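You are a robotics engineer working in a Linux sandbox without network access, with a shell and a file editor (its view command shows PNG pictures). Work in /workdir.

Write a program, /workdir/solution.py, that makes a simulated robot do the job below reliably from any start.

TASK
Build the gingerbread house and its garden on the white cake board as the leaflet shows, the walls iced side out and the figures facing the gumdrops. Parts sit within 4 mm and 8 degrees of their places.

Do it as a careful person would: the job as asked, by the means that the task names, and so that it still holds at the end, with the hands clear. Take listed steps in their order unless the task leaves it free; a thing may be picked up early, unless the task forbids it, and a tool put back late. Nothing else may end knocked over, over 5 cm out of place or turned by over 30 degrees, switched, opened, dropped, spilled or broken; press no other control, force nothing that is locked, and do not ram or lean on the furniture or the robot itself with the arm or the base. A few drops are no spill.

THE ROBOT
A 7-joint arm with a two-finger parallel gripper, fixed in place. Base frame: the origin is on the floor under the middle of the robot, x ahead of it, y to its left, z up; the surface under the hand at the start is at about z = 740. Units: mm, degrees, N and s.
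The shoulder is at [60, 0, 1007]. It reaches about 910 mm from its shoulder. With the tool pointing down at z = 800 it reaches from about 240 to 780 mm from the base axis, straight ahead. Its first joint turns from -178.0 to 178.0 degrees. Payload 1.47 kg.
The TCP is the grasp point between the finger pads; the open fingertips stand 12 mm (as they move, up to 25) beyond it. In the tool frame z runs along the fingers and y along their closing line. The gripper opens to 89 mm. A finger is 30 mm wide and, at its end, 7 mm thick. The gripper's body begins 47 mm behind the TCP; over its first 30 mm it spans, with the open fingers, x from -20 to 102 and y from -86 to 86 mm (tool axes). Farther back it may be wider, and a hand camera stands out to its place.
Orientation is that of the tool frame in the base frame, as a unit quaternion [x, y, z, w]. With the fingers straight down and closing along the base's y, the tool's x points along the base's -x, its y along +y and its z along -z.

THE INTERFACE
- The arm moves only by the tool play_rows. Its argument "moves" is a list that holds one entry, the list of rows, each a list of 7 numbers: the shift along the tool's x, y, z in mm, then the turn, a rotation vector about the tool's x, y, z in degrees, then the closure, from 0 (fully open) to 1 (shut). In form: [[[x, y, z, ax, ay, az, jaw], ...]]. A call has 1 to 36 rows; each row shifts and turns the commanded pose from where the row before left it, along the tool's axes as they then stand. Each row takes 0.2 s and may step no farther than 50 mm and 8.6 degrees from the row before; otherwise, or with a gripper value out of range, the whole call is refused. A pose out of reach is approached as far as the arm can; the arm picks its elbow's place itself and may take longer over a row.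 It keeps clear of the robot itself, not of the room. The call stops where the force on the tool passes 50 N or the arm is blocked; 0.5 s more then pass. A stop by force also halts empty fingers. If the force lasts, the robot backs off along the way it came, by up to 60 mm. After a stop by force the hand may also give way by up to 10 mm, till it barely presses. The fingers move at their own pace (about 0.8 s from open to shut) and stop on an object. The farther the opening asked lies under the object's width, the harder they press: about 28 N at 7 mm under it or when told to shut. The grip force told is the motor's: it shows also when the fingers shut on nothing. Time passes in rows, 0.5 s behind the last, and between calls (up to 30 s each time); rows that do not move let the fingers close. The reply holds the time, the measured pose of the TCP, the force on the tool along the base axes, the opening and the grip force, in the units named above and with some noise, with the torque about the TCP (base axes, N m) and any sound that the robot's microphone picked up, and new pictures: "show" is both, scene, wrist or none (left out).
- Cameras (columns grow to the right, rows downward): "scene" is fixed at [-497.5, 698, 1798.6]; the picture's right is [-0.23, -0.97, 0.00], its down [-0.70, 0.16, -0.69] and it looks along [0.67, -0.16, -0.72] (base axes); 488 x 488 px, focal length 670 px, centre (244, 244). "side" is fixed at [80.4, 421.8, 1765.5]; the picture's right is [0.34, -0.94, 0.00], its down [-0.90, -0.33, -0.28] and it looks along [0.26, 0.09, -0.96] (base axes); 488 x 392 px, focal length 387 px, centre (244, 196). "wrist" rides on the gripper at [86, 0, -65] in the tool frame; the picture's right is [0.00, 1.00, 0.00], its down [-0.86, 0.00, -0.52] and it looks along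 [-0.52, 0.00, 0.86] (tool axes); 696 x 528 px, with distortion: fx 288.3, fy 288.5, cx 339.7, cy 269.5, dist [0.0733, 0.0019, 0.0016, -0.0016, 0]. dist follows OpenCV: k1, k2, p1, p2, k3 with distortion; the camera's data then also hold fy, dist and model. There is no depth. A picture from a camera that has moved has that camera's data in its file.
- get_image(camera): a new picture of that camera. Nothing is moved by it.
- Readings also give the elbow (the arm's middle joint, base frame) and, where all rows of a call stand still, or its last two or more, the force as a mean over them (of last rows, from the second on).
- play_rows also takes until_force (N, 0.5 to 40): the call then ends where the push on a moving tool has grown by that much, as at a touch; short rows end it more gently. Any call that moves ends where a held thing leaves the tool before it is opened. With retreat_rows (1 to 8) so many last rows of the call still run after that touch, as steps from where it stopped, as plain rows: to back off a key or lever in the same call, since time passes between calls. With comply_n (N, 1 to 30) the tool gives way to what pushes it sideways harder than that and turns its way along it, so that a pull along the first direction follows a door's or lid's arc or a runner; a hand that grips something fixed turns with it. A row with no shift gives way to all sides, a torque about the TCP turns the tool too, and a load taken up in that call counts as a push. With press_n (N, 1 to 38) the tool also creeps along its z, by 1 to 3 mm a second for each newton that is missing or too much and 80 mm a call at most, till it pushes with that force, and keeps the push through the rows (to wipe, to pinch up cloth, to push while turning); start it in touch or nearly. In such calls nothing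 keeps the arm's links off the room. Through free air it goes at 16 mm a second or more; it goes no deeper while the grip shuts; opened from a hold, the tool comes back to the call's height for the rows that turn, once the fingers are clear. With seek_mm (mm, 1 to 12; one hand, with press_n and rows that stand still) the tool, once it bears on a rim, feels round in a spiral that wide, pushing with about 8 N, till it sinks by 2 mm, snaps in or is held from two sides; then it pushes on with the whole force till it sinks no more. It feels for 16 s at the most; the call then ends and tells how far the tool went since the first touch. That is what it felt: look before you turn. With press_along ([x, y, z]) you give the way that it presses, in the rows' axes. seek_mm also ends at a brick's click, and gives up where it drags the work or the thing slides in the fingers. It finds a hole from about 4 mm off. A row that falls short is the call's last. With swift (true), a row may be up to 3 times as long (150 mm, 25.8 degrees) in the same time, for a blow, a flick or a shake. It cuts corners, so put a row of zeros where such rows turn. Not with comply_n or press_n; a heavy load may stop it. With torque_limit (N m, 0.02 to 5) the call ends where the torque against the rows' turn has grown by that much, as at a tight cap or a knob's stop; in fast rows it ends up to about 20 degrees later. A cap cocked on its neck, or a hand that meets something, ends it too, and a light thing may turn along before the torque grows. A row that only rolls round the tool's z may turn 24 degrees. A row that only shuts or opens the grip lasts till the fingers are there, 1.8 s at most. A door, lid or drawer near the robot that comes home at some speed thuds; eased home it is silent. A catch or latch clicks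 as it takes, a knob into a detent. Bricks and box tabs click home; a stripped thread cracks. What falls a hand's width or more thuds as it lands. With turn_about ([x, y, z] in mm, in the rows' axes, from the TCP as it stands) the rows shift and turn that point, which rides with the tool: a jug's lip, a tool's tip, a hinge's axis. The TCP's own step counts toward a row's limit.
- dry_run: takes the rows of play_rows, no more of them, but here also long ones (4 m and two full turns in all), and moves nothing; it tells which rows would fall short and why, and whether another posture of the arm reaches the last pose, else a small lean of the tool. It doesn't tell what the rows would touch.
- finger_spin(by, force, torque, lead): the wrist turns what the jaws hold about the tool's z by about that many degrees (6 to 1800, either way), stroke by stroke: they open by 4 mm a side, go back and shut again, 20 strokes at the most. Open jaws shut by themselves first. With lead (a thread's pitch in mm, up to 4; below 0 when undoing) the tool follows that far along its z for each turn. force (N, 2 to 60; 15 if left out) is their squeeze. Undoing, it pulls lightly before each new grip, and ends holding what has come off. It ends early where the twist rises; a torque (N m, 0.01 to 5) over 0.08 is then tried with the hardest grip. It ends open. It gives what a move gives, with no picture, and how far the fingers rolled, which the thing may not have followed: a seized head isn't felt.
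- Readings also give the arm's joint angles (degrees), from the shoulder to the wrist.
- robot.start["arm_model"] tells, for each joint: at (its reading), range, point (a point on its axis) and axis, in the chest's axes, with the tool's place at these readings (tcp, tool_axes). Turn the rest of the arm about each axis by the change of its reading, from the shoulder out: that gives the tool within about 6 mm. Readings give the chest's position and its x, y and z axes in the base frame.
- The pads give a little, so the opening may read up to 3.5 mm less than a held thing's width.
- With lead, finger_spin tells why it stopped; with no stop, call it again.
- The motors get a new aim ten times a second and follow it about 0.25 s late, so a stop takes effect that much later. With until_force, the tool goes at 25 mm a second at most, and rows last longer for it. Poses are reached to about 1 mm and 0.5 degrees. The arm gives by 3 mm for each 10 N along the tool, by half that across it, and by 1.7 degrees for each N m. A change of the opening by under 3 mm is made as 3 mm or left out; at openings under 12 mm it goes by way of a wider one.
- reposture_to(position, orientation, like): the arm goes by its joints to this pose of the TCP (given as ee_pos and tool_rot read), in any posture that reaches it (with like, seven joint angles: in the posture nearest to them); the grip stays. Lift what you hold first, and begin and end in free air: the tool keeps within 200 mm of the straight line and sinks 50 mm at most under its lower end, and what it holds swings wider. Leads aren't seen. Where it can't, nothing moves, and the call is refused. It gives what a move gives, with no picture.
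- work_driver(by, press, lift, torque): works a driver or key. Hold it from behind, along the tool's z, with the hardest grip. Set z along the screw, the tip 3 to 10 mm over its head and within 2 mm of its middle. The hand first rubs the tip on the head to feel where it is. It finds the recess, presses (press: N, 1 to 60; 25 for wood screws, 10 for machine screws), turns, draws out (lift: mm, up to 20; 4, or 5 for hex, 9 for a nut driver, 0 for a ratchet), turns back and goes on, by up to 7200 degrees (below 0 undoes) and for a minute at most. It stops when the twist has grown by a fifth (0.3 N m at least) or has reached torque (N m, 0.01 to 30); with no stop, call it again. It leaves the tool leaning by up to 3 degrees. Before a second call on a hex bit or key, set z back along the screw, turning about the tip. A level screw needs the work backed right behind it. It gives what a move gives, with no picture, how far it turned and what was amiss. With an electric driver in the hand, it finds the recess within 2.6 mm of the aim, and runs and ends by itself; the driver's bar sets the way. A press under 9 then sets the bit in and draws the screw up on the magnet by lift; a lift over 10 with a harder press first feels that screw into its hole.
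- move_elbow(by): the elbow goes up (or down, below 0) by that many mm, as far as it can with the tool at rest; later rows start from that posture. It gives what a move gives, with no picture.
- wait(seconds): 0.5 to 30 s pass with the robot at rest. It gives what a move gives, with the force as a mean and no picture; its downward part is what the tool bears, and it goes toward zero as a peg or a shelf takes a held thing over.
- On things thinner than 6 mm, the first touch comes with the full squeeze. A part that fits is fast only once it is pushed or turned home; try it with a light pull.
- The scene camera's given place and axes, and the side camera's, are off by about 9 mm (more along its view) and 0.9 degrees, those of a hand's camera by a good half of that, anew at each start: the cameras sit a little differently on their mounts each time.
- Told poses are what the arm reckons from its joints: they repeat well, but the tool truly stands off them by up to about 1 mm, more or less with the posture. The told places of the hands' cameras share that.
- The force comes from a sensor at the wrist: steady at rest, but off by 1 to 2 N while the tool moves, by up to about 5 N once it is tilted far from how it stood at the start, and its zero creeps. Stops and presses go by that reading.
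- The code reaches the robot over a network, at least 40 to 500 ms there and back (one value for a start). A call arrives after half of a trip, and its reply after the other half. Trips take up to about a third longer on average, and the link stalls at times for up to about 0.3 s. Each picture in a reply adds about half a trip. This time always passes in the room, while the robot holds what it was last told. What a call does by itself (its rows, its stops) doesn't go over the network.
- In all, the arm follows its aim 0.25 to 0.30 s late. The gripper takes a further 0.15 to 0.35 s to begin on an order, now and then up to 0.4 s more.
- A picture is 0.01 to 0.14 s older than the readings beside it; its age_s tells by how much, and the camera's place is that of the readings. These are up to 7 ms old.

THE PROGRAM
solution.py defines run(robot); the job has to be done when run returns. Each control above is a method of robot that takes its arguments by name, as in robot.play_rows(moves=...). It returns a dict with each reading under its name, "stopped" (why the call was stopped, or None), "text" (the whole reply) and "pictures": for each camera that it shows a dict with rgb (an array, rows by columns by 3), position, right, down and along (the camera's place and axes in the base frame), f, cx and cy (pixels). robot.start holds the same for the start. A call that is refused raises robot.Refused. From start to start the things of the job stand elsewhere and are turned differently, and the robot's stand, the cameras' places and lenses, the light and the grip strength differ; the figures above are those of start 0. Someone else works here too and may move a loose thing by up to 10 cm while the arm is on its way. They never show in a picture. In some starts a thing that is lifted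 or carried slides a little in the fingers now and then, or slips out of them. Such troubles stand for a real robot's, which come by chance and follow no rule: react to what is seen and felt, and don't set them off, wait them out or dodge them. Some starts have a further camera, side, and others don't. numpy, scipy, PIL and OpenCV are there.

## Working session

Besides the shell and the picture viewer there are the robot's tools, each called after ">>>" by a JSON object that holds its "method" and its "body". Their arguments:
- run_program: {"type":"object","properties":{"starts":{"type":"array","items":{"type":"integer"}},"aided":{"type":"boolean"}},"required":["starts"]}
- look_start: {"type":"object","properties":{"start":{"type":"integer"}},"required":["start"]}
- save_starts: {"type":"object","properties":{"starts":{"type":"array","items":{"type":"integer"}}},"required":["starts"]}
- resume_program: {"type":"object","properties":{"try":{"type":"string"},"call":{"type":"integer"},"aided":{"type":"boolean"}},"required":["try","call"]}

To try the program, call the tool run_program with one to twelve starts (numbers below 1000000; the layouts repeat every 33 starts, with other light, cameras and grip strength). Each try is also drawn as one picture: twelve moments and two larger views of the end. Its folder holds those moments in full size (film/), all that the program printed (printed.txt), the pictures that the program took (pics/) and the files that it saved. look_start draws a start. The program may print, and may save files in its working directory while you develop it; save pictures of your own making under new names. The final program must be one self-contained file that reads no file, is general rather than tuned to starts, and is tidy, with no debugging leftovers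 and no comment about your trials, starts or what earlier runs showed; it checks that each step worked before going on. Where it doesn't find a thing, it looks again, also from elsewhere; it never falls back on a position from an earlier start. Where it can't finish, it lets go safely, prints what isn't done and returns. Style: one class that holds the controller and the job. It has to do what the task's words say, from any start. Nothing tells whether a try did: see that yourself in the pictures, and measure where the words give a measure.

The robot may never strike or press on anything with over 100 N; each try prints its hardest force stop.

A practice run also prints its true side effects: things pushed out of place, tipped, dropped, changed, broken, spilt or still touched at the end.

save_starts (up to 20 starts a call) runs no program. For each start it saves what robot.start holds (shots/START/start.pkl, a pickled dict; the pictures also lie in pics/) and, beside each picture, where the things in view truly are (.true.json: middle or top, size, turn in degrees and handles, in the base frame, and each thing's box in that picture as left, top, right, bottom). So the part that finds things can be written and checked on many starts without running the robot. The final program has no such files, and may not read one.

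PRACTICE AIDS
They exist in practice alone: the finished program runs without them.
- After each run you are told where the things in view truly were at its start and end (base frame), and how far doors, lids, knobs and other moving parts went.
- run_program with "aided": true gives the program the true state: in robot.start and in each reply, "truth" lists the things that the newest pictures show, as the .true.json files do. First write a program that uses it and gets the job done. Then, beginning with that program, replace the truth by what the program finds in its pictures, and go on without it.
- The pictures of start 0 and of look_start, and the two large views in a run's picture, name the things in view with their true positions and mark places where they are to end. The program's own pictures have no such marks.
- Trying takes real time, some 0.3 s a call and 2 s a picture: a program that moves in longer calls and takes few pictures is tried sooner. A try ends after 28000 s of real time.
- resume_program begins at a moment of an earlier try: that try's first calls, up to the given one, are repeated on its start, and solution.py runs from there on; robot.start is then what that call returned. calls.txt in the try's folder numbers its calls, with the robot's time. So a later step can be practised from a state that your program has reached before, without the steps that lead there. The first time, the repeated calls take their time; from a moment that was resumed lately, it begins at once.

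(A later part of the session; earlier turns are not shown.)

```bash
cd /workdir && cat src/b_ctl.py
```

```text
class Builder:
    """The controller and the job."""

    def __init__(self, robot):
        self.robot = robot
        self.shoulder = np.add(robot.start["chest position"], robot.start["arm_model"]["point"][1])
        self.table = 740.0
        self.floor = self.table + 275      # the hand stays above this; it is lowered once the table is mapped
        self.lens_error = np.eye(4)        # the hand camera's true pose within its told pose
        self.gains = {}                    # each camera's white balance
        self.things = []
        self.held = self.hold = None       # the thing in the fingers, and its pose in the tool frame
        self.gap = OPEN                    # the opening asked for
        self.note(robot.start)
        self.aim = self.tool               # the commanded pose
        self.board = self.add("board", BOARD)
        self.rack = self.add("rack", RACK)
        self.tray = self.add("tray", TRAY)
        self.leaflet = self.add("leaflet", LEAFLET)
        self.parts = [self.add(*step) for step in STEPS]

    # ------------------------------------------------------------ the model of the table

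    def add(self, name, form, stand=None, seat=None, goal=None):
        thing = Record(name=name, shape=form, kind=form.kind, paint=form.paint or name.split()[0], pose=None,
                       on=stand and getattr(self, stand), seat=seat, goal=goal, done=False)
        self.things.append(thing)
        return thing

    def put(self, thing, T):
        """Sets the pose of a thing (None: unknown); what stands on it goes along."""
        for other in self.things:
            if other.on is thing and T is not None:
                self.put(other, T @ (other.seat if thing.pose is None else inv(thing.pose) @ other.pose))
        thing.pose = T
        if T is not None:
            corners = carry(T, thing.shape.corners)
            thing.low, thing.high = corners.min(0), corners.max(0)
            thing.hulls = [faces @ inv(T) for faces in thing.shape.hulls]

    def known(self, *but):
        return [t for t in self.things if t.pose is not None and not any(t is other for other in but)]

    @staticmethod
    def middle(thing):
        return carry(thing.pose, thing.shape.middle)

    def hidden(self, points, eye, thing=None, view=None):
        """Which points are out of sight from the eye, or seen against something of the thing's own paint."""
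        out = np.zeros(len(points), bool)
        beyond = points + 150 * unit(points - eye)
        for other in self.known(thing):
            alike = thing is not None and other.paint == thing.paint != "wood"
            margin = -1.0 if other.kind == "base" else 1.5
            for faces in other.hulls:
                out |= crosses(beyond if alike else points, eye, faces - (0, 0, 0, margin))
        if view is not None:
            back = inv(view.tool)
            for faces in gripper(round(view.gap)).hulls:
                out |= crosses(points, eye, faces @ back - (0, 0, 0, 1.5))
        return out

    def clearance(self, T, gap, but=(), load=None):
        """The least distance (up to 25 mm) from the hand and its load to the things on the table."""
        points = gripper(round(gap)).points
        if load is not None:
            points = np.concatenate([points, np.insert(load, 3, 0, axis=1)])
        arm = self.posture(T)
        slack = np.append(points[:, 3], [60] * 5)
        points = np.concatenate([carry(T, points[:, :3]), np.linspace(arm.wrist, arm.elbow, 5)])
        least = min(25.0, np.min(points[:, 2] - slack) - self.floor)
        low, high = (points - slack[:, None]).T.copy(), (points + slack[:, None]).T.copy()
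        for thing in self.known(self.held, *but):
            near = np.all((low < thing.high[:, None] + least) & (high > thing.low[:, None] - least), axis=0)
            if near.any():
                for faces in thing.hulls:
                    least = min(least, np.min((points[near] @ faces[:, :3].T + faces[:, 3]).max(1) - slack[near]))
        return least

    # ------------------------------------------------------------ the arm

    def posture(self, T):
        """The arm's shape for this tool pose, with the elbow up."""
        z = T[:3, 2]
        hub = T[:3, 3] - 247 * z - self.shoulder
        level_axis = unit(np.cross(UP, hub))
        forearm = unit(hub) + 0.3 * np.cross(level_axis, unit(hub))
        for _ in range(3):
            offset = unit(forearm - (forearm @ z) * z)
            wrist = hub - 76 * offset
            span = norm(wrist)
            along = wrist / span
            below = unit(along * along[2] - UP)
            dip = np.arccos(min(1.0, (span ** 2 + 351.2 ** 2 - 297.7 ** 2) / (2 * 351.2 * span)))
            forearm = np.cos(dip + 0.2225) * along + np.sin(dip + 0.2225) * below
        return Record(span=span, bend=angle(forearm, z), roll=angle(np.cross(forearm, z), level_axis),
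                      twist=angle(offset, T[:3, 0]), wrist=self.shoulder + wrist,
                      elbow=self.shoulder + wrist - 351.2 * (np.cos(dip) * along + np.sin(dip) * below))

    def strain(self, T):
        """The cost of a tool pose: zero where it is easy for the arm, infinite where the arm can't take it."""
        arm = self.posture(T)
        excess = ((arm.span - 600) / 42, (230 - arm.span) / 70, (35 - arm.bend) / 23, (arm.bend - 125) / 30,
                  (arm.roll - 55) / 45, (arm.twist - 120) / 42, (abs(self.twist(T)) - 125) / 40)
        return np.inf if max(excess) > 1 else 2 * sum(max(0, e) ** 2 for e in excess)

    def twist(self, T):
        """How far the hand is rolled from the middle of the last joint's range."""
        twist = wrap(side_of(T) - bearing(T[:3, 3] - 247 * T[:3, 2] - self.shoulder))
        if T is self.aim:
            return wrap(twist + self.reply["joint angles"][6]) - self.reply["joint angles"][6]
        return twist

    def path(self, waypoints, step=40.0, turn=7.5):
        poses, start = [], self.aim
        for end in waypoints:
            roll = self.twist(end) - self.twist(start)
            poses += leg(start, end, roll + wrap(side_of(end) - side_of(start) - roll), step, turn)
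            start = end
        return poses

    def note(self, reply):
        self.reply = reply
        self.tool = pose(*reply["ee_pos"], *Rotation.from_quat(reply["tool_rot"]).as_rotvec(degrees=True))
        if self.held is not None:
            self.put(self.held, self.tool @ self.hold)

    def play(self, poses, **options):
        """Runs through the poses. Gives False where a wanted touch ended the move early."""
        jaw = 1 - self.gap / OPEN
        steps = [inv(a) @ b for a, b in zip([self.aim] + poses, poses)]
        rows = [[*map(float, step[:3, 3]), *map(float, spin(step)), float(jaw)] for step in steps]
        show = options.pop("show", "none")
        for first in range(0, len(rows), 36):
            last = first + 36 >= len(rows)
            self.note(self.robot.play_rows(moves=[rows[first:first + 36]], show=show if last else "none", **options))
            self.calls += 1  #D
            if self.reply["stopped"] or "out of reach" in self.reply["text"]:
                self.aim = self.tool
                if "until_force" not in options or not self.reply["stopped"]: self.log("STOP", self.reply["stopped"], self.extra())  #D
                if "until_force" in options and self.reply["stopped"]:
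                    return False
                raise RuntimeError(f"a move was cut short: {self.reply['stopped'] or 'out of reach'}")
            if self.extra(): self.log("TEXT", self.extra())  #D
        error = inv(poses[-1]) @ self.tool
        if norm(error[:3, 3]) > 2.5: self.log("OFF", error[:3, 3], spin(error), self.reply["joint angles"])  #D
        self.aim = poses[-1] @ pose(*(0.6 * error[:3, 3]), *(0.6 * spin(error)))
        return True

    def move(self, *waypoints, step=40.0, rest=1, **options):
        poses = self.path(waypoints, step)
        return self.play(poses + poses[-1:] * rest, **options)

    def within_reach(self, T):
        """The pose, drawn toward the robot as far as the arm needs."""
        for _ in range(30):
            if self.posture(T).span < 630:
                break
            T = pose(*(10 * unit((self.shoulder - T[:3, 3]) * (1, 1, 0)))) @ T
        return T

    def travel(self, goal, **options):
        """Goes to the goal by the lowest way that stays clear of everything."""
        load = None if self.held is None else carry(self.hold, self.held.shape.edges[::3, 0])
        wanted = min(20.0, *(self.clearance(T, self.gap, load=load) - 0.5 for T in (self.aim, goal)))
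        top = max(self.aim[2, 3], goal[2, 3])
        best, widest = None, -np.inf
        for rise in (None, 0, 30, 60, 100, 150, 200, 250):
            way = [goal] if rise is None else [self.within_reach(at((*T[:2, 3], top + rise), T))
                                               for T in (self.aim, goal)] + [goal]
            room = 0.0
            for T in self.path(way, 15.0):
                ends = min(norm((T - end)[:3, 3]) for end in (self.aim, goal))
                clearance = self.clearance(T, self.gap, load=load)
                blocked = clearance < min(wanted, 2.0) - 0.5 or self.posture(T).span > 644
                room = -np.inf if blocked else min(room, clearance - min(20.0, wanted + ends / 6))
                if room <= widest:
                    break
            if room > widest:
                best, widest = way, room
            if room == 0:
                break
        if widest < 0: self.log("tight way", widest, wanted)  #D
        if best is None:
            raise RuntimeError("there is no clear way")
        self.move(*best, **options)

    def raise_elbow(self):
        if self.posture(self.tool).elbow[2] - self.reply["elbow"][2] > 12:
            self.log("elbow", self.reply["joint angles"])  #D
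            self.note(self.robot.move_elbow(by=200))
            self.log("elbow", self.reply["joint angles"], self.extra())  #D
            self.aim = self.tool

    def set_gap(self, gap):
        self.gap = gap
        self.play([self.aim])

    # ------------------------------------------------------------ seeing

    def view(self, camera, picture):
        told = np.eye(4)
        u, _, v = np.linalg.svd(np.transpose([picture["right"], picture["down"], picture["along"]]))
        told[:3, :3], told[:3, 3] = u @ v, picture["position"]
        lens = np.array([[picture["f"], 0, picture["cx"]], [0, picture.get("fy", picture["f"]), picture["cy"]], [0, 0, 1]])
        self.shots += 1; self.counts[camera] = self.counts.get(camera, -1) + 1  #D
        return Record(camera=camera, told=told, pose=told @ self.lens_error if camera == "wrist" else told,
                      number=self.counts[camera],  #D
                      lens=lens, dist=np.array(picture.get("dist", np.zeros(5)), float), tool=self.tool,
                      gap=self.reply["finger_gap"],
                      rgb=(picture["rgb"] * self.gains.get(camera, 1.0)).astype(np.float32))

    def snap(self, camera="wrist"):
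        return self.view(camera, self.robot.get_image(camera=camera)["pictures"][camera])

    def view_from(self, T):
        self.travel(T, rest=2, show="wrist")
        return self.view("wrist", self.reply["pictures"]["wrist"])

    def look(self, point, distance, toward=UP, like=None, earlier=(), thing=None):
        """A picture of the point from about this distance and direction, and from elsewhere than the earlier views."""
        like = self.aim if like is None else like
        spots = [(u, v) for u in (0, -0.35, 0.35, -0.7, 0.7) for v in (-0.15, -0.5)]
        sights = unit(np.array([(-0.52 - 0.855 * v, u, 0.855 - 0.52 * v) for u, v in spots]))
        options = []
        for R in [like] + [downward(side, *lean) for side in range(0, 360, 30)
                           for lean in ((0, 0), (20, 0), (35, 0), (-15, 0), (10, 25), (10, -25))]:
            turning = norm(spin(inv(like) @ R)) / 70
            for (u, v), sight in zip(spots, sights @ R[:3, :3].T):
                cost = turning + 2 * u * u + abs(v) + angle(-sight, toward) / 12
                cost += sum(max(0, 35 - angle(sight, point - view.pose[:3, 3])) / 8 for view in earlier)
                options += [(cost + 2.5 * (far - 1), at(point - sight * distance * far - R[:3, :3] @ LENS, R))
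                            for far in (1, 1.3, 1.7, 2.3)]

        def surcharge(T):
            strain = self.strain(T)
            if strain == np.inf or self.clearance(T, self.gap) < 16:
                return np.inf
            return strain + 4 * self.hidden(np.array([point + UP]), carry(T, LENS), thing)[0]

        _, best = cheapest(options, surcharge)
        if best is None:
            raise RuntimeError("there is no place to look from")
        return self.view_from(best)

    def match(self, thing, T, view, reach):
        """The thing's visible edge samples, and where the picture shows them."""
        edges = outline(thing.shape.edges, T, view)
        pixels, normal = trace(view, edges, T)
        seen = framed(view, pixels) & ~self.hidden(carry(T, edges[:, 0]), view.pose[:3, 3], thing, view)
        if thing.kind == "biscuit":
            columns, rows = np.round(pixels + 2.5 * normal)[seen].astype(int).T
            seen[seen] = stencil(view, thing.shape.solids, T)[rows, columns] == 0
        if not seen.any():
            return None
        points, pixels, normal = edges[seen, 0], pixels[seen], normal[seen]
        offset, contrast = find_edges(view, pixels, normal, thing.paint, reach)
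        good = contrast > 0.08
        return Record(view=view, points=points[good], normal=normal[good], count=len(points),
                      pixels=(pixels + normal * offset[:, None])[good], hits=np.sum(good / (1 + offset ** 4)))

    def fit(self, thing, views, slack, start=None, reach=6, axes=None):
        """Fits a thing to the views, within the slack along and about the given axes (else its own).

        Gives its pose and the share of its visible outline that lies on edges in the pictures."""
        start = thing.pose if start is None else start
        axes = start if axes is None else axes
        within, x, score = inv(axes) @ start, np.zeros(6), 0.0
        for reach in (reach, reach // 2 + 1, min(reach, 3), 2, 2):
            found = [m for view in views if (m := self.match(thing, axes @ pose(*x) @ within, view, reach))]
            if sum(len(m.points) for m in found) < 10:
                return start, 0.0
            score = sum(m.hits for m in found) / (sum(m.count for m in found) + 5)
            x = adjust(lambda x: np.concatenate([misfit(m, m.view, axes @ pose(*x) @ within) for m in found]),
                       x, np.array(slack, float), reach / 5)
        self.draw(thing, axes @ pose(*x) @ within, found, x, score)  #D
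        return axes @ pose(*x) @ within, score

    def sweep(self, thing, views, around, radius, turns, step):
        """Tries every shift within the radius and each of these turns about the vertical; gives the best poses."""
        inner = int(radius / step)
        outer = inner + int(norm(thing.shape.corners, axis=1).max() / step) + 2
        ground = around[:2, 3] + step * np.moveaxis(np.mgrid[-outer:outer + 1, -outer:outer + 1], 0, 2)

        @functools.lru_cache(maxsize=None)
        def slopes(number, height):
            pixels = project(views[number], np.insert(ground, 2, height, axis=2))
            tone = cv2.GaussianBlur(likeness(read(views[number], pixels), thing.paint).astype(np.float32), (0, 0), 0.8)
            slope = np.array(np.gradient(tone))
            return slope / (norm(slope, axis=0) + 0.05) * framed(views[number], pixels, 2)

        results = []
        for turn in turns:
            T = at(around[:3, 3], pose(rz=turn) @ around)
            total, count = np.zeros((2 * inner + 1, 2 * inner + 1), np.float32), 0
            for number, view in enumerate(views):
                edges = outline(thing.shape.edges, T, view)
                edges = edges[::len(edges) // 130 + 1]
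                points = carry(T, edges[:, 0])
                normals = np.cross(points - view.pose[:3, 3], edges[:, 1] @ T[:3, :3].T)
                normals = unit(normals[:, :2] * np.sum(normals * (edges[:, 2] @ T[:3, :3].T), axis=1)[:, None])
                cells = np.round((points[:, :2] - around[:2, 3]) / step).astype(int) + outer
                for (i, j), height, (a, b) in zip(cells, points[:, 2], normals.astype(np.float32)):
                    slope = slopes(number, 2 * round(height / 2))[:, i - inner:i + inner + 1, j - inner:j + inner + 1]
                    total -= a * slope[0] + b * slope[1]
                count += len(edges)
            best = np.unravel_index(np.argmax(total), total.shape)
            results.append((total.max() / count, pose(*(np.subtract(best, inner) * step)) @ T))
        return [T for _, T in sorted(results, key=lambda result: -result[0])]

    def search(self, thing, views, around, radius, turns, step, slack=FLAT):
        """Sweeps for a thing and fits the likeliest poses. Gives the best pose and its score."""
        return max((self.fit(thing, views, slack, T) for T in self.sweep(thing, views, around, radius, turns, step)[:3]),
                   key=lambda result: result[1])

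    # ------------------------------------------------------------ the survey

    def find_board(self):
        """Finds the board in the fixed cameras' pictures, else by panning the hand camera over the table."""
        ahead = pose(*(self.shoulder[:2] + (380, 0)), self.table + 16)
        guesses = [self.search(self.board, [self.view(camera, picture)], ahead, 620, range(0, 360, 3), 5)
                   for camera, picture in self.robot.start["pictures"].items()]
        self.log("guesses", [(T[:2, 3], round(bearing(T[:3, 0])), round(s, 2)) for T, s in guesses])  #D
        places = [T[:3, 3] for T, _ in sorted(guesses, key=lambda guess: -guess[1])]
        places += [carry(pose(rz=turn), ahead[:3, 3]) for turn in (0, 45, -45, 90, -90)]
        twist = self.twist(self.aim)
        above = (*self.aim[:2, 3], max(self.aim[2, 3], self.floor + 45))
        self.move(self.within_reach(at(above, pose(rz=np.clip(twist, -90, 90) - twist) @ self.aim)))
        self.raise_elbow()
        for place in places:
            view = self.look(place, 380, like=downward(bearing(place - self.shoulder), 15))
            T, score = self.search(self.board, [view], pose(*place), 250, range(0, 360, 3), 4, (9, 9, 9, 1, 1, 5))
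            self.log("board", T[:3, 3], bearing(T[:3, 0]), score)  #D
            if score > 0.55:
                self.put(self.board, T)
                return view
        raise RuntimeError("the board was not found")

    def find_stands(self, views):
        """Finds the leaflet behind the board, the rack to its left and the tray to its right."""
        for thing, place, seen in ((self.leaflet, (175, 170, -16), (175, 190, 0)),
                                   (self.tray, (290, -20, 0), (290, -20, 0)), (self.rack, (-290, -20, 0), (-290, -20, 0))):
            around, own = level(self.board.pose) @ pose(*place), []
            for attempt in range(4):
                own.append(self.look(carry(self.board.pose, seen), 380, earlier=own))
                T, score = self.search(thing, views + own, around, 150, np.arange(-25, 26, 2), 4, (9, 9, 4, 0, 0, 5))
                self.log(thing.name, (inv(self.board.pose) @ T)[:3, 3], bearing((inv(self.board.pose) @ T)[:3, 0]), score)  #D
                if score > 0.4:
                    break
            else:
                raise RuntimeError(f"the {thing.name} was not found")
            self.put(thing, T)
            views += own

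    def calibrate(self):
        """Finds how the hand camera truly sits, from views of the board all round."""
        centre = self.board.pose[:3, 3]
        out = bearing(centre - self.shoulder)
        views = []
        for side, pitch, distance in ((115, 0, 215), (60, 30, 190), (10, -10, 240), (-50, 25, 190), (-115, 0, 215),
                                      (-90, 30, 200)):
            like = downward(out + side, pitch)
            views.append(self.look(centre, distance, toward=like[:3, :3] @ (0.39, 0, -0.92), like=like))
        start, x = level(self.board.pose), np.zeros(12)

        def seen(view, x):
            return Record(**{**vars(view), "pose": view.told @ pose(*x[6:])})

        for reach in (12, 8, 5, 3, 2, 2):
            found = [m for view in views if (m := self.match(self.board, start @ pose(*x[:6]), seen(view, x), reach))]
            x = adjust(lambda x: np.concatenate([misfit(m, seen(m.view, x), start @ pose(*x[:6])) for m in found]),
                       x, np.array((9, 9, 9, 0, 0, 3, 6, 6, 6, 1, 1, 1.0)), reach / 5)
        self.log("calibration", x, [round(m.hits / m.count, 2) for m in found])  #D
        if sum(m.hits for m in found) < 0.6 * sum(m.count for m in found):
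            raise RuntimeError("the board is not where it was")
        self.lens_error = pose(*x[6:])
        self.put(self.board, start @ pose(*x[:6]))
        self.floor = self.table = self.board.pose[2, 3] - 16
        top = carry(self.board.pose, np.insert(np.mgrid[-120:121:8, -100:101:8].reshape(2, -1).T, 2, 0, axis=1))
        white = np.median(np.concatenate([read(view, project(seen(view, x), top)[None])[0] for view in views]), axis=0)
        self.gains["wrist"] = white[1] / white
        self.log("white", white, self.board.pose[:3, 3], bearing(self.board.pose[:3, 0]))  #D
```

```bash
cd /workdir && cat src/c_job.py; cat src/z_debug.py; cat t13.py; cat rep.py; cat show.py
```

```text
    def relocate(self, stand):
        """Looks for the board, the rack or the tray around its last place."""
        views = []
        for attempt in range(4):
            views.append(self.look(stand.pose[:3, 3], 330, earlier=views))
            if attempt:
                riders = [(part, inv(stand.pose) @ part.pose) for part in self.known() if part.on is stand]
                around = level(stand.pose)
                for part, _ in riders:
                    part.pose = None
                T, score = self.search(stand, views, around, 140, np.arange(-36, 37, 2), 4, (9, 9, 1.5, 0, 0, 5))
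                for part, seat in riders:
                    self.put(part, stand.pose @ seat)
                self.log("relocate", stand.name, (inv(stand.pose) @ T)[:3, 3], score)  #D
                if score > 0.35:
                    self.put(stand, T)
                    self.put(stand, self.fit(stand, views, (3, 3, 1.5, 0, 0, 2))[0])
                    return views
        raise RuntimeError(f"the {stand.name} was not found again")

    def refresh(self, stand, views):
        """Corrects the pose of a plate from close views. False if it is in view but not where it was."""
        T, score = self.fit(stand, views, (1.5, 1.5, 0.8, 0.05, 0.05, 0.4), level(stand.pose), reach=8)
        self.log("  refresh", stand.name, (inv(stand.pose) @ T)[:3, 3], spin(inv(stand.pose) @ T), score)  #D
        if score > 0.5:
            self.put(stand, level(T))
        return score > 0.5

    # ------------------------------------------------------------ finding the loose parts

    def ground(self, origin, direction, height):
        """Where a ray comes down to this height above the plates, or above the table beside them."""
        point = origin + direction * (self.table + 16 + height - origin[2]) / direction[2]
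        if any(np.all(abs(carry(inv(plate.pose), point)[:2]) < plate.shape.corners[2, :2])
               for plate in (self.board, self.rack, self.tray)):
            return point
        return origin + direction * (self.table + height - origin[2]) / direction[2]

    def spot(self, thing, views):
        """Places that look like this gumdrop, or like this slab's knob; the likeliest first."""
        paint, height, size = ("red", 15, 430) if thing.kind == "slab" else (thing.paint, 10, 340)
        places = []
        for view in views:
            mask = sum(stencil(view, other.shape.solids, other.pose) for other in self.known(thing) if other.kind != "base")
            for pixel, area, roundness in blobs(view, paint, cv2.dilate(mask, np.ones((5, 5)))):
                sight = rays(view, pixel)[0]
                if sight[2] < -0.3:
                    point = self.ground(view.pose[:3, 3], sight, height)
                    depth, lean = (point - view.pose[:3, 3]) @ view.pose[:3, 2], sight @ view.pose[:3, 2]
                    odd = abs(np.log(area * (depth / view.lens[0, 0]) ** 2 * lean / size))
                    if odd < 1.3:
                        places.append((point, roundness * np.exp(-odd ** 2) * sight[2] ** 2))
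        ranked = []
        while places:
            best = max(places, key=lambda place: place[1])[0]
            ranked.append((sum(weight for point, weight in places if norm(point - best) < 28), best))
            places = [place for place in places if norm(place[0] - best) >= 28]
        self.log("  spots", thing.name, [(round(w, 2), carry(inv(self.board.pose), p).round()) for w, p in sorted(ranked, key=lambda place: -place[0])[:4]])  #D
        return [point for _, point in sorted(ranked, key=lambda place: -place[0])]

    def fit_slab(self, thing, views, knob):
        T, score = self.search(thing, views, pose(*(knob - 15 * UP)), 20, range(0, 180, 4), 2, (6, 6, 8, 12, 12, 6))

        def icing(T):
            return sum(np.sum(likeness(read(view, pixels[None])[0], "white")[framed(view, pixels) & framed(view, pixels[::-1])])
                       for view in views for pixels in [project(view, carry(T, SCALLOPS))])

        self.log("  slab", thing.name, T[:3, 3], bearing(T[:3, 0]), angle(T[:3, 2], UP), score, icing(T) - icing(T @ pose(rz=180)))  #D
        return max(T, T @ pose(rz=180), key=icing), score

    def fit_gumdrop(self, thing, views, near):
        lines = []
        for view in views:
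            sights = [rays(view, pixel)[0] for pixel, area, _ in blobs(view, thing.paint) if 150 < area < 9000]
            sights = [(angle(sight, near - view.pose[:3, 3]), sight) for sight in sights]
            lines += [(view.pose[:3, 3], sight) for off, sight in sorted(sights, key=lambda s: s[0])[:1] if off < 14]
        centre = meeting_point(lines, near)
        leans = [(0, 0), (180, 0), *itertools.product([90], range(0, 360, 45)), *itertools.product([45, 135], range(0, 360, 90))]
        fits = [self.fit(thing, views, HANDLING["gumdrop"].slack, pose(*centre, rz=side) @ pose(ry=lean), 8) for lean, side in leans]
        T, score = max(fits, key=lambda result: result[1])
        self.log("  gumdrop", thing.name, carry(inv(self.board.pose), T[:3, 3]), "axis", self.board.pose[:3, :3].T @ T[:3, 2], score, "next", max([s for U, s in fits if angle(U[:3, 2], T[:3, 2]) > 25] + [0]))  #D
        return self.fit(thing, views, HANDLING["gumdrop"].slack, T, 3)

    def identify(self, thing, point):
        """Takes close looks at a place; if the slab or gumdrop is there, notes its pose and gives the views."""
        views, distance = [], 170 if thing.kind == "slab" else 120
        across = unit(np.cross(point - self.shoulder, UP))
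        for toward in (UP + 0.7 * across, UP - 0.7 * across, UP):
            views.append(self.look(point, distance, toward, earlier=views, thing=thing))
            if len(views) > 1:
                T, score = (self.fit_slab if thing.kind == "slab" else self.fit_gumdrop)(thing, views, point)
                if score > 0.55:
                    thing.on = None
                    self.put(thing, T)
                    return views
        return None

    def scan(self, places, distance=300):
        return [self.look(carry(self.tray.pose, (x, y, 0)), distance) for x, y in places]

    def map_loose_parts(self):
        """Notes roughly where the slabs and the gumdrops lie, so that the hand keeps off them."""
        views = self.scan([(-130, 60), (-90, -110), (110, -90), (110, 90)])
        self.refresh(self.tray, views)
        for part in self.parts:
            if part.kind == "slab":
                fits = (self.fit_slab(part, views, point) for point in self.spot(part, views)[:4])
                self.put(part, next((T for T, score in fits if score > 0.5), None))
            elif part.kind == "gumdrop":
                self.put(part, next((pose(*point) for point in self.spot(part, views)), None))

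    def find(self, thing):
        """Looks for a part that is not where it was thought to be."""
        self.log("FIND", thing.name)  #D
        if thing.on is not None:
            self.relocate(thing.on)
            return
        last = self.tray.pose[:3, 3] if thing.pose is None else thing.pose[:3, 3]
        self.put(thing, None)
        tried = []
        for place in [last] + [carry(self.tray.pose, (x, y, 0)) for x, y in (
                (-140, 60), (-140, -110), (60, -150), (160, -60), (160, 100), (0, 150), (-300, -130), (-300, 150), (-460, 0))]:
            for point in self.spot(thing, [self.look(place, 260)])[:2]:
                if all(norm(point - other) > 20 for other in tried):
                    tried.append(point)
                    if self.identify(thing, point):
                        return
        raise RuntimeError("it was not found")

    # ------------------------------------------------------------ planning a move

    def grasps(self, thing):
        """(cost, tool pose in the thing's frame) of the ways to take hold of it."""
        tip = fingertip(HANDLING[thing.kind].width)
        if thing.kind == "gumdrop":
            axis = thing.pose[:3, 2]
            sides = [bearing(plate.pose[:3, 0]) + side for plate, step in ((self.board, 15), (self.tray, 90))
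                     for side in range(0, 360, step)]
            sides += [bearing(axis), bearing(-axis)] if abs(axis[2]) < 0.98 else []
            for side, pitch, shift, depth in itertools.product(sides, (-30, -15, 0, 15, 30, 45), (-9, -5, 0, 5, 9), (3.5, 6)):
                grasp = inv(thing.pose) @ at(thing.pose[:3, 3], downward(side, pitch)) @ pose(shift, 0, depth - tip)
                yield abs(pitch) / 20 + abs(shift) / 8 + (6 - depth) / 4 + 8 * abs(grasp[2, 1]), grasp
            return
        top = thing.shape.corners[:, 2].max()
        pinch, sides, pitches = {"biscuit": (top * 0.88 - 6, (0, 180), range(-50, 51, 5)),
                                 "post": (47, range(0, 360, 15), (-30, -15, 0, 15, 30)),
                                 "ridge": (11, (0, 180), (0,)),
                                 "slab": (23.5, range(0, 360, 30), (0,))}[thing.kind]
        for side, pitch in itertools.product(sides, pitches):
            yield abs(pitch) / 12, pose(z=pinch) @ downward(side, pitch) @ pose(z=15 - tip)

    @staticmethod
    def turnings(grasp):
        """(cost, pitch of the hand, whether it is the last move) for setting down a gumdrop that is held so."""
        across, lean = abs(grasp[2, 1]), np.degrees(np.arctan2(grasp[2, 0], -grasp[2, 2]))
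        if across > 0.3:
            return [(36 if across > 0.95 else 45, 0, False)]
        options = [(0, lean, True), (15, lean, False)] if -35 < lean < 50 else []
        for pitch in (-30, 0, 30, 45, 60, 65):
            rest = abs(wrap(lean - pitch))
            options.append((abs(pitch) / 30 + (15 + rest / 5 if rest < 33 else 30 + abs(rest - 90) / 10 if 60 < rest < 125 else 45), pitch, False))
        return options

    def targets(self, thing, grasp):
        """(cost, target) of the poses in which a thing that is held so may be let go."""
        goal = self.board.pose @ thing.goal
        if thing.kind != "gumdrop":
            turns = {"post": range(0, 360, 15), "ridge": (0, 180)}.get(thing.kind, (0,))
            return [(0, Record(pose=goal @ pose(rz=turn), last=True)) for turn in turns]
        spots = carry(self.tray.pose, [(x, y, 0) for x in (-70, -20, 30) for y in (0, 40, 80)])
        others = [self.middle(other) for other in self.known(thing) if other.kind != "base"]
        spots = sorted(spots, key=lambda p: norm(p - self.tray.pose[:3, 3]) / 4 - min(80, norm(others - p, axis=1).min()))
        targets = []
        for cost, pitch, last in self.turnings(grasp):
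            if last:
                first = bearing(self.board.pose[:3, 0]) - side_of(goal @ grasp)
                targets += [(cost, Record(pose=goal @ pose(rz=first + turn), last=True)) for turn in range(0, 360, 15)]
                continue
            for (rank, spot), side in itertools.product(enumerate(spots[:2]), range(0, 360, 20)):
                T = at((0, 0, 0), downward(side, pitch) @ inv(grasp))
                T = at(spot - UP * carry(T, thing.shape.corners)[:, 2].min(), T)
                facing = max(0, T[:3, 2] @ unit(self.shoulder - spot)) if cost >= 30 else 0
                targets.append((cost + rank / 2 + 5 * facing, Record(pose=T, last=False)))
        return targets

    @staticmethod
    def backed_off(thing, T, distance=55):
        """The tool pose T, this far back along the way that the fingers come in."""
        return pose(z=distance) @ T if thing.kind == "gumdrop" else T @ pose(z=-distance)

    def opening(self, thing, grasp):
        if thing.kind == "gumdrop":
            return np.ptp(thing.shape.corners @ grasp[:3, 1]) + 8
        return HANDLING[thing.kind].opening

    def effort(self, thing, T, gap):
        """The cost of having the open hand at T, on its way there and back."""
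        cost = self.strain(T) + self.strain(self.backed_off(thing, T)) / 2 + self.strain(pose(z=14) @ T) / 2
        for distance, needed in ((0, 1.0), (14, 1.0), (32, 2.0), (55, 7.0)):
            if cost < np.inf:
                room = self.clearance(self.backed_off(thing, T, distance), gap, (thing,))
                cost += np.inf if room < needed else 3 / room
        return cost

    def choose_target(self, thing, grasp):
        gap = HANDLING[thing.kind].opening
        return cheapest([(cost + self.strain(target.pose @ grasp) / 2, target) for cost, target in self.targets(thing, grasp)],
                        lambda target: self.effort(thing, target.pose @ grasp, gap), 60)

    def choose_grasp(self, thing):
        def least(grasp):
            return min(option[0] for option in self.turnings(grasp)) if thing.kind == "gumdrop" else 0

        def surcharge(grasp):
            cost = self.effort(thing, thing.pose @ grasp, self.opening(thing, grasp))
            if cost < np.inf:
                key = tuple(np.round(inv(grasp)[:3, 2 if thing.kind in ("post", "gumdrop") else 0:], 1).ravel())
                if key not in placing:
                    placing[key] = self.choose_target(thing, grasp)[0]
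                cost += placing[key] - least(grasp)
            return cost

        placing = {}
        cost, grasp = cheapest([(cost + least(grasp) + norm(spin(inv(self.aim) @ thing.pose @ grasp)) / 150, grasp)
                                for cost, grasp in self.grasps(thing)], surcharge, 1500)
        if grasp is None:
            raise RuntimeError("the hand can't get at it")
        self.log("  grasp", thing.name, cost, "side", wrap(side_of(thing.pose @ grasp) - bearing(self.board.pose[:3, 0])), "tilt", angle((thing.pose @ grasp)[:3, 2], -UP), "span", self.posture(thing.pose @ grasp).span, "room", self.clearance(thing.pose @ grasp, self.opening(thing, grasp), (thing,)), inv(grasp)[:3, 3], self.turnings(grasp)[0] if thing.kind == "gumdrop" else "")  #D
        return grasp

    # ------------------------------------------------------------ picking

    def settle(self, T, point=(0, 0, 0), tolerance=0.35):
        """Brings a point (given in the tool frame) to where the pose T has it, as closely as the arm will."""
        for _ in range(4):
            error = carry(T, point) - carry(self.tool, point)
            if norm(error * (1, 1, 0.5)) < tolerance and norm(spin(inv(T) @ self.tool)) < 0.4:
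                break
            self.move(pose(*(0.4 * error * (norm(error) < 2))) @ T)

    def measure(self, thing):
        """Looks at the thing from the side and from where the hand will go in. Gives the grasp, or None."""
        if thing.kind == "gumdrop":
            self.gap = HANDLING["gumdrop"].opening
            views = self.identify(thing, thing.pose[:3, 3])
            if views is None:
                return None
            for plate in (self.board, self.tray):
                self.refresh(plate, views)
            grasp = self.choose_grasp(thing)
        else:
            grasp = self.choose_grasp(thing)
            above, middle = self.backed_off(thing, thing.pose @ grasp), self.middle(thing)
            across = above[:3, 1] * np.sign(above[:3, 1] @ (self.shoulder - middle))
< truncated lines 256-262 >
...its / last.count, last.count))  #D
        if score < 0.4 or (last and last.hits < 0.25 * last.count - 3):
            return None
        if thing.kind == "gumdrop":
            grasp = inv(T) @ pose(*(T - thing.pose)[:3, 3]) @ thing.pose @ grasp
        self.put(thing, T)
        return grasp

    def grip(self, thing):
        """Closes softly on the thing. The grip force scatters, so a weak hold is let go and tried again."""
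        handling, opening = HANDLING[thing.kind], self.gap
        squeeze = handling.squeeze
        for attempt in range(8):
            self.set_gap(squeeze)
            force = self.reply["grip_force"]
            self.log("  grip", squeeze, self.reply["finger_gap"], force)  #D
            if force >= handling.firm * (1 if attempt < 5 else 0.7):
                return True
            if force < 0.4 and attempt >= 2:
                break
            self.set_gap(min(opening, handling.width + 12))
            squeeze = max(6.02, squeeze - 0.5, handling.squeeze - 1)
        self.set_gap(opening)
        return False

    def pick(self, thing):
        self.raise_elbow()
        grasp = None if thing.pose is None else self.measure(thing)
        if grasp is None:
            self.find(thing)
            return
        T = thing.pose @ grasp
        self.move(self.backed_off(thing, T, 42), rest=0)
        self.move(T, step=3.5, until_force=3)
        self.log("  down", (inv(T) @ self.tool)[:3, 3], self.reply["stopped"], self.reply["wrist_force"])  #D
        short = norm((T - self.tool)[:3, 3])
        if self.reply["stopped"] and short < 3.5:
            T = self.backed_off(thing, T, short + 0.5)
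        if short < 3.5:
            self.settle(T, tolerance=0.6)
        if short >= 3.5 or not self.grip(thing):
            self.move(self.backed_off(thing, T), step=15)
            return
        if thing.kind == "gumdrop" and abs(grasp[2, 1]) < 0.3:
            grasp = swing(UP - grasp[2, 1] * grasp[:3, 1], UP) @ grasp
            off = inv(self.tool) @ T
        else:
            off = inv(self.tool) @ thing.pose @ grasp
        self.held, self.hold = thing, pose(off[0, 3], 0, off[2, 3], ry=spin(off)[1]) @ inv(grasp)
        thing.on, thing.done = None, False
        self.move(pose(z=14) @ T, step=4, rest=0)
        self.log("  lifted", off[:3, 3], spin(off), self.reply["grip_force"], self.reply["wrist_force"])  #D

    # ------------------------------------------------------------ placing

    def check_hold(self, view):
        """Compares the held thing with a picture, and notes how it has slid in the fingers."""
        thing = self.held
        pads = view.tool @ pose(z=12)
        still, expected = self.fit(thing, [view], (0.25, 0.25, 0.25, 0.2, 0.2, 0.2), reach=3, axes=pads)
        slid, score = self.fit(thing, [view], (5, 0.3, 5, 0.3, 6, 0.3), reach=14, axes=pads)
        D = inv(pads) @ slid @ inv(thing.pose) @ pads; E = inv(pads) @ still @ inv(thing.pose) @ pads  #D
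        self.log("  hold", expected, E[:3, 3], spin(E), "loose", score, D[:3, 3], spin(D), self.reply["grip_force"])  #D
        if score > expected + 0.12 and score > 0.4:
            self.log("SLID")  #D
            self.hold = inv(view.tool) @ slid
            self.put(thing, slid)
            return False
        return True

    def bring(self, T, **options):
        """Moves the held thing to the pose T."""
        return self.move(T @ inv(self.hold), **options)

    def insert(self, target):
        """Feels the held thing into its slot or hole, trying the likeliest spot that is left each time."""
        thing = self.held
        play = np.array((0.5, 0.5 if thing.kind == "post" else 0.8))
        shifts = np.mgrid[-4:4.1:0.2, -3:3.1:0.2].reshape(2, -1).T
        odds = 1 / (1 + np.sum((shifts / (0.7, 0.5)) ** 2, axis=1)) ** 2
        fits = np.exp(-np.sum(((shifts[:, None] - shifts) / play) ** 4, axis=2))
        for attempt in range(24):
            x, y = shifts[np.argmax(fits @ odds)]
            self.settle(target @ pose(x, y, 12.5) @ inv(self.hold), self.hold[:3, 3])
            self.bring(target @ pose(x, y, 6), step=0.7, until_force=1.0, rest=0)
            reached = (inv(target) @ thing.pose)[:3, 3]
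            self.log("  peck", (round(x, 1), round(y, 1)), reached, self.reply["stopped"] and "STOP", self.reply["wrist_force"])  #D
            if not self.reply["stopped"] or reached[2] < 7:
                for _ in range(2):
                    if not self.bring(target @ pose(*reached[:2], -0.8), step=1.0, until_force=1.3, rest=0):
                        reached = (inv(target) @ thing.pose)[:3, 3]
                    if not self.reply["stopped"] or reached[2] < 2:
                        break
                self.log("  seated", (inv(target) @ thing.pose)[:3, 3], self.reply["stopped"] and "STOP", self.reply["wrist_force"])  #D
                return
            odds *= 1 - 0.85 * np.exp(-np.sum(((shifts - reached[:2]) / play) ** 4, axis=1))
            self.hold = inv(self.tool) @ pose(z=np.clip(9.7 - reached[2], -1, 2)) @ thing.pose
            self.bring(target @ pose(*reached[:2], 12.5), step=3, rest=0)
        raise RuntimeError("it does not go into its slot")

    def lay(self, target, up):
        """Lowers the held thing along `up` until it rests."""
        self.bring(pose(*(5 * up)) @ target, step=5)
        self.settle(pose(*(5 * up)) @ target @ inv(self.hold), self.hold[:3, 3], 0.45)
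        self.bring(pose(*(-2 * up)) @ target, step=0.8, until_force=1.0, rest=0)
        self.log("  laid", (inv(target) @ self.held.pose)[:3, 3], self.reply["stopped"] and "STOP", self.reply["wrist_force"])  #D

    def place(self, thing):
        _, target = self.choose_target(thing, inv(self.hold))
        if target is None:
            raise RuntimeError("the hand can't get to its place")
        stand = self.board if target.last else self.tray
        seat = inv(stand.pose) @ target.pose @ pose(y=1.2 * (thing.kind == "slab"))
        up = (stand.pose @ seat)[:3, 2] if thing.kind == "slab" else UP
        self.log("  place", thing.name, target.last, "side", wrap(side_of(target.pose @ inv(self.hold)) - bearing(self.board.pose[:3, 0])), "tilt", angle((target.pose @ inv(self.hold))[:3, 2], -UP), "room", self.clearance(target.pose @ inv(self.hold), 25))  #D
        # A wall passes down between the gables askew, where it has more room.
        entry = pose(rz=22 * (thing.shape is WALL))
        for _ in range(3):
            if thing.shape is WALL:
                self.travel(stand.pose @ seat @ pose(z=100) @ entry @ inv(self.hold))
                view = self.snap()
            else:
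                view = self.view_from(pose(*(22 * up)) @ stand.pose @ seat @ inv(self.hold))
            steady = self.check_hold(view)
            if not self.refresh(stand, [view]) and target.last:
                self.relocate(stand)
            elif steady:
                break
        T = stand.pose @ seat
        if thing.shape is WALL:
            if not self.bring(T @ pose(z=15) @ entry, step=3, until_force=1.5):
                self.bring(T @ pose(z=100) @ entry, step=10)
                raise RuntimeError("it caught on the way down")
            self.bring(T @ pose(z=14), rest=2, show="wrist")
            view = self.view("wrist", self.reply["pictures"]["wrist"])
            self.check_hold(view)
            self.refresh(stand, [view])
            T = stand.pose @ seat
        if thing.kind in ("biscuit", "post"):
            self.insert(T)
        else:
            self.lay(T, up)
        self.let_go(T)
        if target.last:
            thing.on = self.board
            self.put(thing, self.board.pose @ thing.goal)
            thing.done = self.in_place(thing, [self.view("wrist", self.reply["pictures"]["wrist"])])

    def let_go(self, T):
        thing, self.held = self.held, None
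        self.put(thing, T)
        self.set_gap(self.opening(thing, inv(self.hold)))
        self.move(self.backed_off(thing, self.aim), step=12, rest=2, show="wrist")

    def in_place(self, thing, views):
        """Whether the thing sits well within the allowance, going by these views and one more."""
        goal, middle = self.board.pose @ thing.goal, self.middle(thing)
        across = self.aim[:3, 1] * np.sign(self.aim[:3, 1] @ (middle - carry(self.board.pose, PEAK[:3, 3]) + unit(self.shoulder - middle)))
        views = views + [self.look(middle, 115 + 0.6 * thing.shape.radius, UP + across, earlier=views, thing=thing)]
        self.refresh(self.board, views)
        goal = self.board.pose @ thing.goal
        T, score = self.fit(thing, views, np.sign(HANDLING[thing.kind].slack) * (4, 4, 4, 6, 6, 6), goal, 10)
        off = inv(goal) @ T
        shift, turn = norm(carry(off, thing.shape.middle) - thing.shape.middle), norm(spin(off))
        self.log("  CHECK", thing.name, off[:3, 3], spin(off), score)  #D
        if score < 0.35:
            self.put(thing, None)
            thing.on = None
            return False
        self.put(thing, T)
        return shift < 3 and turn < 6.5

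    # ------------------------------------------------------------ the job

    def assemble(self, thing):
        for attempt in range(8):
            self.log("==", thing.name, attempt)  #D
            if self.held is None:
                self.pick(thing)
            if self.held is not None:
                self.place(thing)
            if thing.done:
                return

    def build(self):
        self.gap = 30
        self.find_stands([self.find_board()])
        self.floor = self.table + 60
        self.calibrate()
        self.relocate(self.rack)
        self.map_loose_parts()
        for part in self.parts:
            self.assemble(part)


def run(robot):
    b = Builder(robot)
    try:
        b.build()
    finally:
        b.dump()


import pickle, time, os  #D
np.set_printoptions(suppress=True, precision=2, linewidth=220, legacy="1.25")  #D
def _log(self, *a):  #D
    print(f"[{self.calls} {self.reply['time']:.0f}s]", *[round(float(x), 2) if isinstance(x, (float, np.floating)) else x for x in a])  #D
def _extra(self):  #D
    return [l for l in self.reply['text'].split('\n') if l.split(':')[0] not in ('time','ee_pos','tool_rot','wrist_force','moment','finger_gap','grip_force','joint angles','elbow','chest position','chest axes','mean force',"joints allow a turn about the tool's z of")]  #D
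def _draw(self, thing, T, found, x, score):  #D
    self.fits.append(dict(call=self.calls, name=thing.name, T=T, x=x, score=score, views=[dict(number=m.view.number, camera=m.view.camera, pose=m.view.pose, lens=m.view.lens, dist=m.view.dist, tool=m.view.tool, gap=m.view.gap, count=m.count, pixels=m.pixels.astype('f4'), model=project(m.view, carry(T, outline(thing.shape.edges, T, m.view)[:, 0])).astype('f4')) for m in found]))  #D
def _dump(self):  #D
    pickle.dump(dict(fits=self.fits, gains=self.gains, lens_error=self.lens_error, kept=self.kept, things={t.name: t.pose for t in self.things}), open('dump.pkl', 'wb'))  #D
    print("cpu", round(time.process_time() - _t0), "calls", self.calls, "shots", self.shots)  #D
Builder.log, Builder.extra, Builder.draw, Builder.dump, Builder.calls, Builder.shots, Builder.fits, Builder.kept = _log, _extra, _draw, _dump, 0, 0, [], []  #D
_t0 = time.process_time()  #D
Builder.counts = {}  #D
"""offline planning with true poses"""
exec(open('rep.py').read())
Builder.log=lambda s,*a: out.append(a)
for i in map(int,sys.argv[1:]) if len(sys.argv)>1 else range(33):
    st=pickle.load(open(f'shots/{i}/start.pkl','rb')); b=Builder(Record(start=st)); b.floor=740; out=[]
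    TT=dev.truth(i); g=lambda n:[t for t in TT if n in t['name']]
    P=lambda t,z: pose(*t['centre'][:2],z,rz=t['yaw'])
    b.put(b.board,P(g('board')[0],756)); b.put(b.rack,P(g('back gable')[0],756)@pose(42,-105))
    s=g('long')[0]; yaw=s['yaw']-90; yaw+=180*(abs(wrap(yaw-g('board')[0]['yaw']))>90); b.put(b.tray,pose(*s['centre'][:2],756,rz=yaw)@pose(40,71))
    b.put(b.leaflet,b.board.pose@pose(175,170,-16))
    for p,t in zip([p for p in b.parts if p.kind=='slab'],g('slab')): b.put(p,P(t,756))
    line=[]; t0=time.time()
    for p in b.parts[:15]:
        try:
            G=b.choose_grasp(p); a=out[-1]; c,t=b.choose_target(p,G)
            if a[2]>4.5: line.append(f"{p.name} {a[2]:.1f} tilt {a[6]:.0f} span {a[8]:.0f}/{b.posture(t.pose@G).span:.0f} room {b.clearance(t.pose@G,22,(p,)):.0f}")
        except RuntimeError as e: line.append(p.name+' FAIL')
        b.put(p,b.board.pose@p.goal)
    print(i,round(time.time()-t0,1),line)
"""offline replay helpers"""
import sys,json,glob
exec(''.join(open(f'src/{n}.py').read() for n in ('a_core','b_ctl','c_job','z_debug') if glob.glob(f'src/{n}.py')))
import dev
def replay(run):
    run=glob.glob(f'runs/{run}*')[0]; d=pickle.load(open(run+'/dump.pkl','rb'))
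    st=pickle.load(open('shots/0/start.pkl','rb')); b=Builder(Record(start=st)); b.lens_error=d['lens_error']; b.gains=d['gains']
    P=sorted(glob.glob(run+'/pics/*_wrist.png')); meta={v['number']:v for f in d['fits'] for v in f['views'] if v['camera']=='wrist'}
    def view(k):
        p=json.load(open(P[k].replace('.png','.json'))); p['rgb']=cv2.imread(P[k])[...,::-1]
        v=b.view('wrist',p); v.number=k
        if k in meta: v.pose,v.tool,v.gap=meta[k]['pose'],meta[k]['tool'],meta[k]['gap']
        else: v.tool=v.told@inv(pose(86,0,-65,ry=-31.3)@pose(rz=90)); v.gap=88
        return v
    for t in b.things: b.put(t,d['things'].get(t.name))
    if b.board.pose is not None: b.table=b.floor=b.board.pose[2,3]-16
    return b,d,view
"""show.py run name-filter [max] : draws the fits"""
import sys,pickle,glob,cv2,numpy as np
run=glob.glob(f'runs/{sys.argv[1]}*')[0]; d=pickle.load(open(run+'/dump.pkl','rb'))
flt=sys.argv[2].split(','); lo,hi=(map(int,sys.argv[3].split('-')) if len(sys.argv)>3 else (0,1e9)); S=int(sys.argv[4]) if len(sys.argv)>4 else 400
tiles=[]
for f in d['fits']:
    if not any(k in f['name'] for k in flt) or not lo<=f['call']<=hi: continue
    for v in f['views']:
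        im=cv2.imread(sorted(glob.glob(f"{run}/pics/*_{v['camera']}.png"))[v['number']])
        if im is None: print('no',v['number']); continue
        m=v['model']; m=m[(m[:,0]>0)&(m[:,1]>0)&(m[:,0]<im.shape[1])&(m[:,1]<im.shape[0])]
        c=(m.min(0)+m.max(0))/2; h=max((m.max(0)-m.min(0)).max()/2*1.15,30); k=S/2/h
        M=np.array([[k,0,S/2-k*c[0]],[0,k,S/2-k*c[1]]]); t=cv2.warpAffine(im,M,(S,S),flags=cv2.INTER_CUBIC); t=(255*(t/255.)**.75).astype('u1')
        for pts,col in ((m,(255,255,0)),(v['pixels'],(255,0,255))):
            for p in (pts-c)*k+S/2: cv2.circle(t,(int(p[0]*8),int(p[1]*8)),6,col,-1,cv2.LINE_AA,3)
        cv2.putText(t,f"{f['name']} c{f['call']} v{v['number']} {f['score']:.2f}",(3,14),0,.5,(0,255,255)); tiles.append(t)
print(len(tiles)); n=1600//S; tiles=tiles[:n*n]; tiles+=[tiles[0]*0]*(-len(tiles)%n)
cv2.imwrite('v/a.png',np.vstack([np.hstack(tiles[i:i+n]) for i in range(0,len(tiles),n)]))
```

```bash
cd /workdir && sed -n 240,270p src/c_job.py; cat dev.py | head -60
```

```text
            self.move(pose(*(0.4 * error * (norm(error) < 2))) @ T)

    def measure(self, thing):
        """Looks at the thing from the side and from where the hand will go in. Gives the grasp, or None."""
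        if thing.kind == "gumdrop":
            self.gap = HANDLING["gumdrop"].opening
            views = self.identify(thing, thing.pose[:3, 3])
            if views is None:
                return None
            for plate in (self.board, self.tray):
                self.refresh(plate, views)
            grasp = self.choose_grasp(thing)
        else:
            grasp = self.choose_grasp(thing)
            above, middle = self.backed_off(thing, thing.pose @ grasp), self.middle(thing)
            across = above[:3, 1] * np.sign(above[:3, 1] @ (self.shoulder - middle))
            self.gap = self.opening(thing, grasp)
            views = [self.look(middle, 115 + 0.6 * thing.shape.radius, UP + across, above, thing=thing)]
        self.gap = self.opening(thing, grasp)
        views.append(self.view_from(self.backed_off(thing, thing.pose @ grasp)))
        T, score = self.fit(thing, views, HANDLING[thing.kind].slack, reach=4 if thing.kind == "gumdrop" else 10)
        last = self.match(thing, T, views[-1], 2)
        self.log("  measure", thing.name, T[:3, 3], (inv(thing.pose) @ T)[:3, 3], spin(inv(thing.pose) @ T), score, last and (last.hits / last.count, last.count))  #D
        if score < 0.4 or (last and last.hits < 0.25 * last.count - 3):
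            return None
        if thing.kind == "gumdrop":
            grasp = inv(T) @ pose(*(T - thing.pose)[:3, 3]) @ thing.pose @ grasp
        self.put(thing, T)
        return grasp

    def grip(self, thing):
import pickle,json,glob,numpy as np,cv2
from scipy.spatial.transform import Rotation as Rot
np.set_printoptions(suppress=True,precision=2,linewidth=200)
class Cam:
    def __init__(s,p):
        s.p=np.array(p['position'],float); R=np.array([p['right'],p['down'],p['along']],float)
        u,_,vt=np.linalg.svd(R); s.R=u@vt
        s.K=np.array([[p['f'],0,p['cx']],[0,p.get('fy',p['f']),p['cy']],[0,0,1.]]); s.d=np.array(p.get('dist',[0]*5),float)
        s.rgb=p.get('rgb')
    def proj(s,X):
        X=np.asarray(X,float); sh=X.shape[:-1]
        c=(X.reshape(-1,3)-s.p)@s.R.T
        z=np.maximum(c[:,2],1e-3);x=c[:,0]/z;y=c[:,1]/z;r=x*x+y*y
        k1,k2,p1,p2,k3=s.d; g=1+r*(k1+r*(k2+r*k3))
        u=x*g+2*p1*x*y+p2*(r+2*x*x); v=y*g+p1*(r+2*y*y)+2*p2*x*y
        return np.stack([u*s.K[0,0]+s.K[0,2],v*s.K[1,1]+s.K[1,2]],-1).reshape(sh+(2,))
    def ray(s,uv):
        n=cv2.undistortPoints(np.asarray(uv,float).reshape(-1,1,2),s.K,s.d).reshape(-1,2)
        d=np.c_[n,np.ones(len(n))]@s.R
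        return d/np.linalg.norm(d,axis=1,keepdims=True)
    def at(s,uv,z):
        d=s.ray(uv); return s.p+d*((z-s.p[2])/d[:,2])[:,None]
    def warp(s,o,ex,ey,w,h,res,interp=cv2.INTER_CUBIC):
        a,b=np.meshgrid(np.arange(int(w/res))*res,np.arange(int(h/res))*res)
        uv=s.proj(np.array(o)+a[...,None]*np.array(ex)+b[...,None]*np.array(ey)).astype(np.float32)
        return cv2.remap(s.rgb,uv[...,0],uv[...,1],interp)
def load(png):
    p=json.load(open(png.replace('.png','.json'))); p['rgb']=cv2.imread(png)[...,::-1].copy(); return Cam(p)
def save(n,rgb): cv2.imwrite(n,np.ascontiguousarray(rgb[...,::-1]))
def tri(cams,uvs):
    A=np.zeros((3,3));b=np.zeros(3)
    for c,uv in zip(cams,uvs):
        d=c.ray([uv])[0];M=np.eye(3)-np.outer(d,d);A+=M;b+=M@c.p
    return np.linalg.solve(A,b)
def truth(i):
    T={}
    for f in glob.glob(f'shots/{i}/pics/*.true.json'):
        for t in json.load(open(f))['things']: T[(t['name'],tuple(t['centre']))]=t
    return list(T.values())
```

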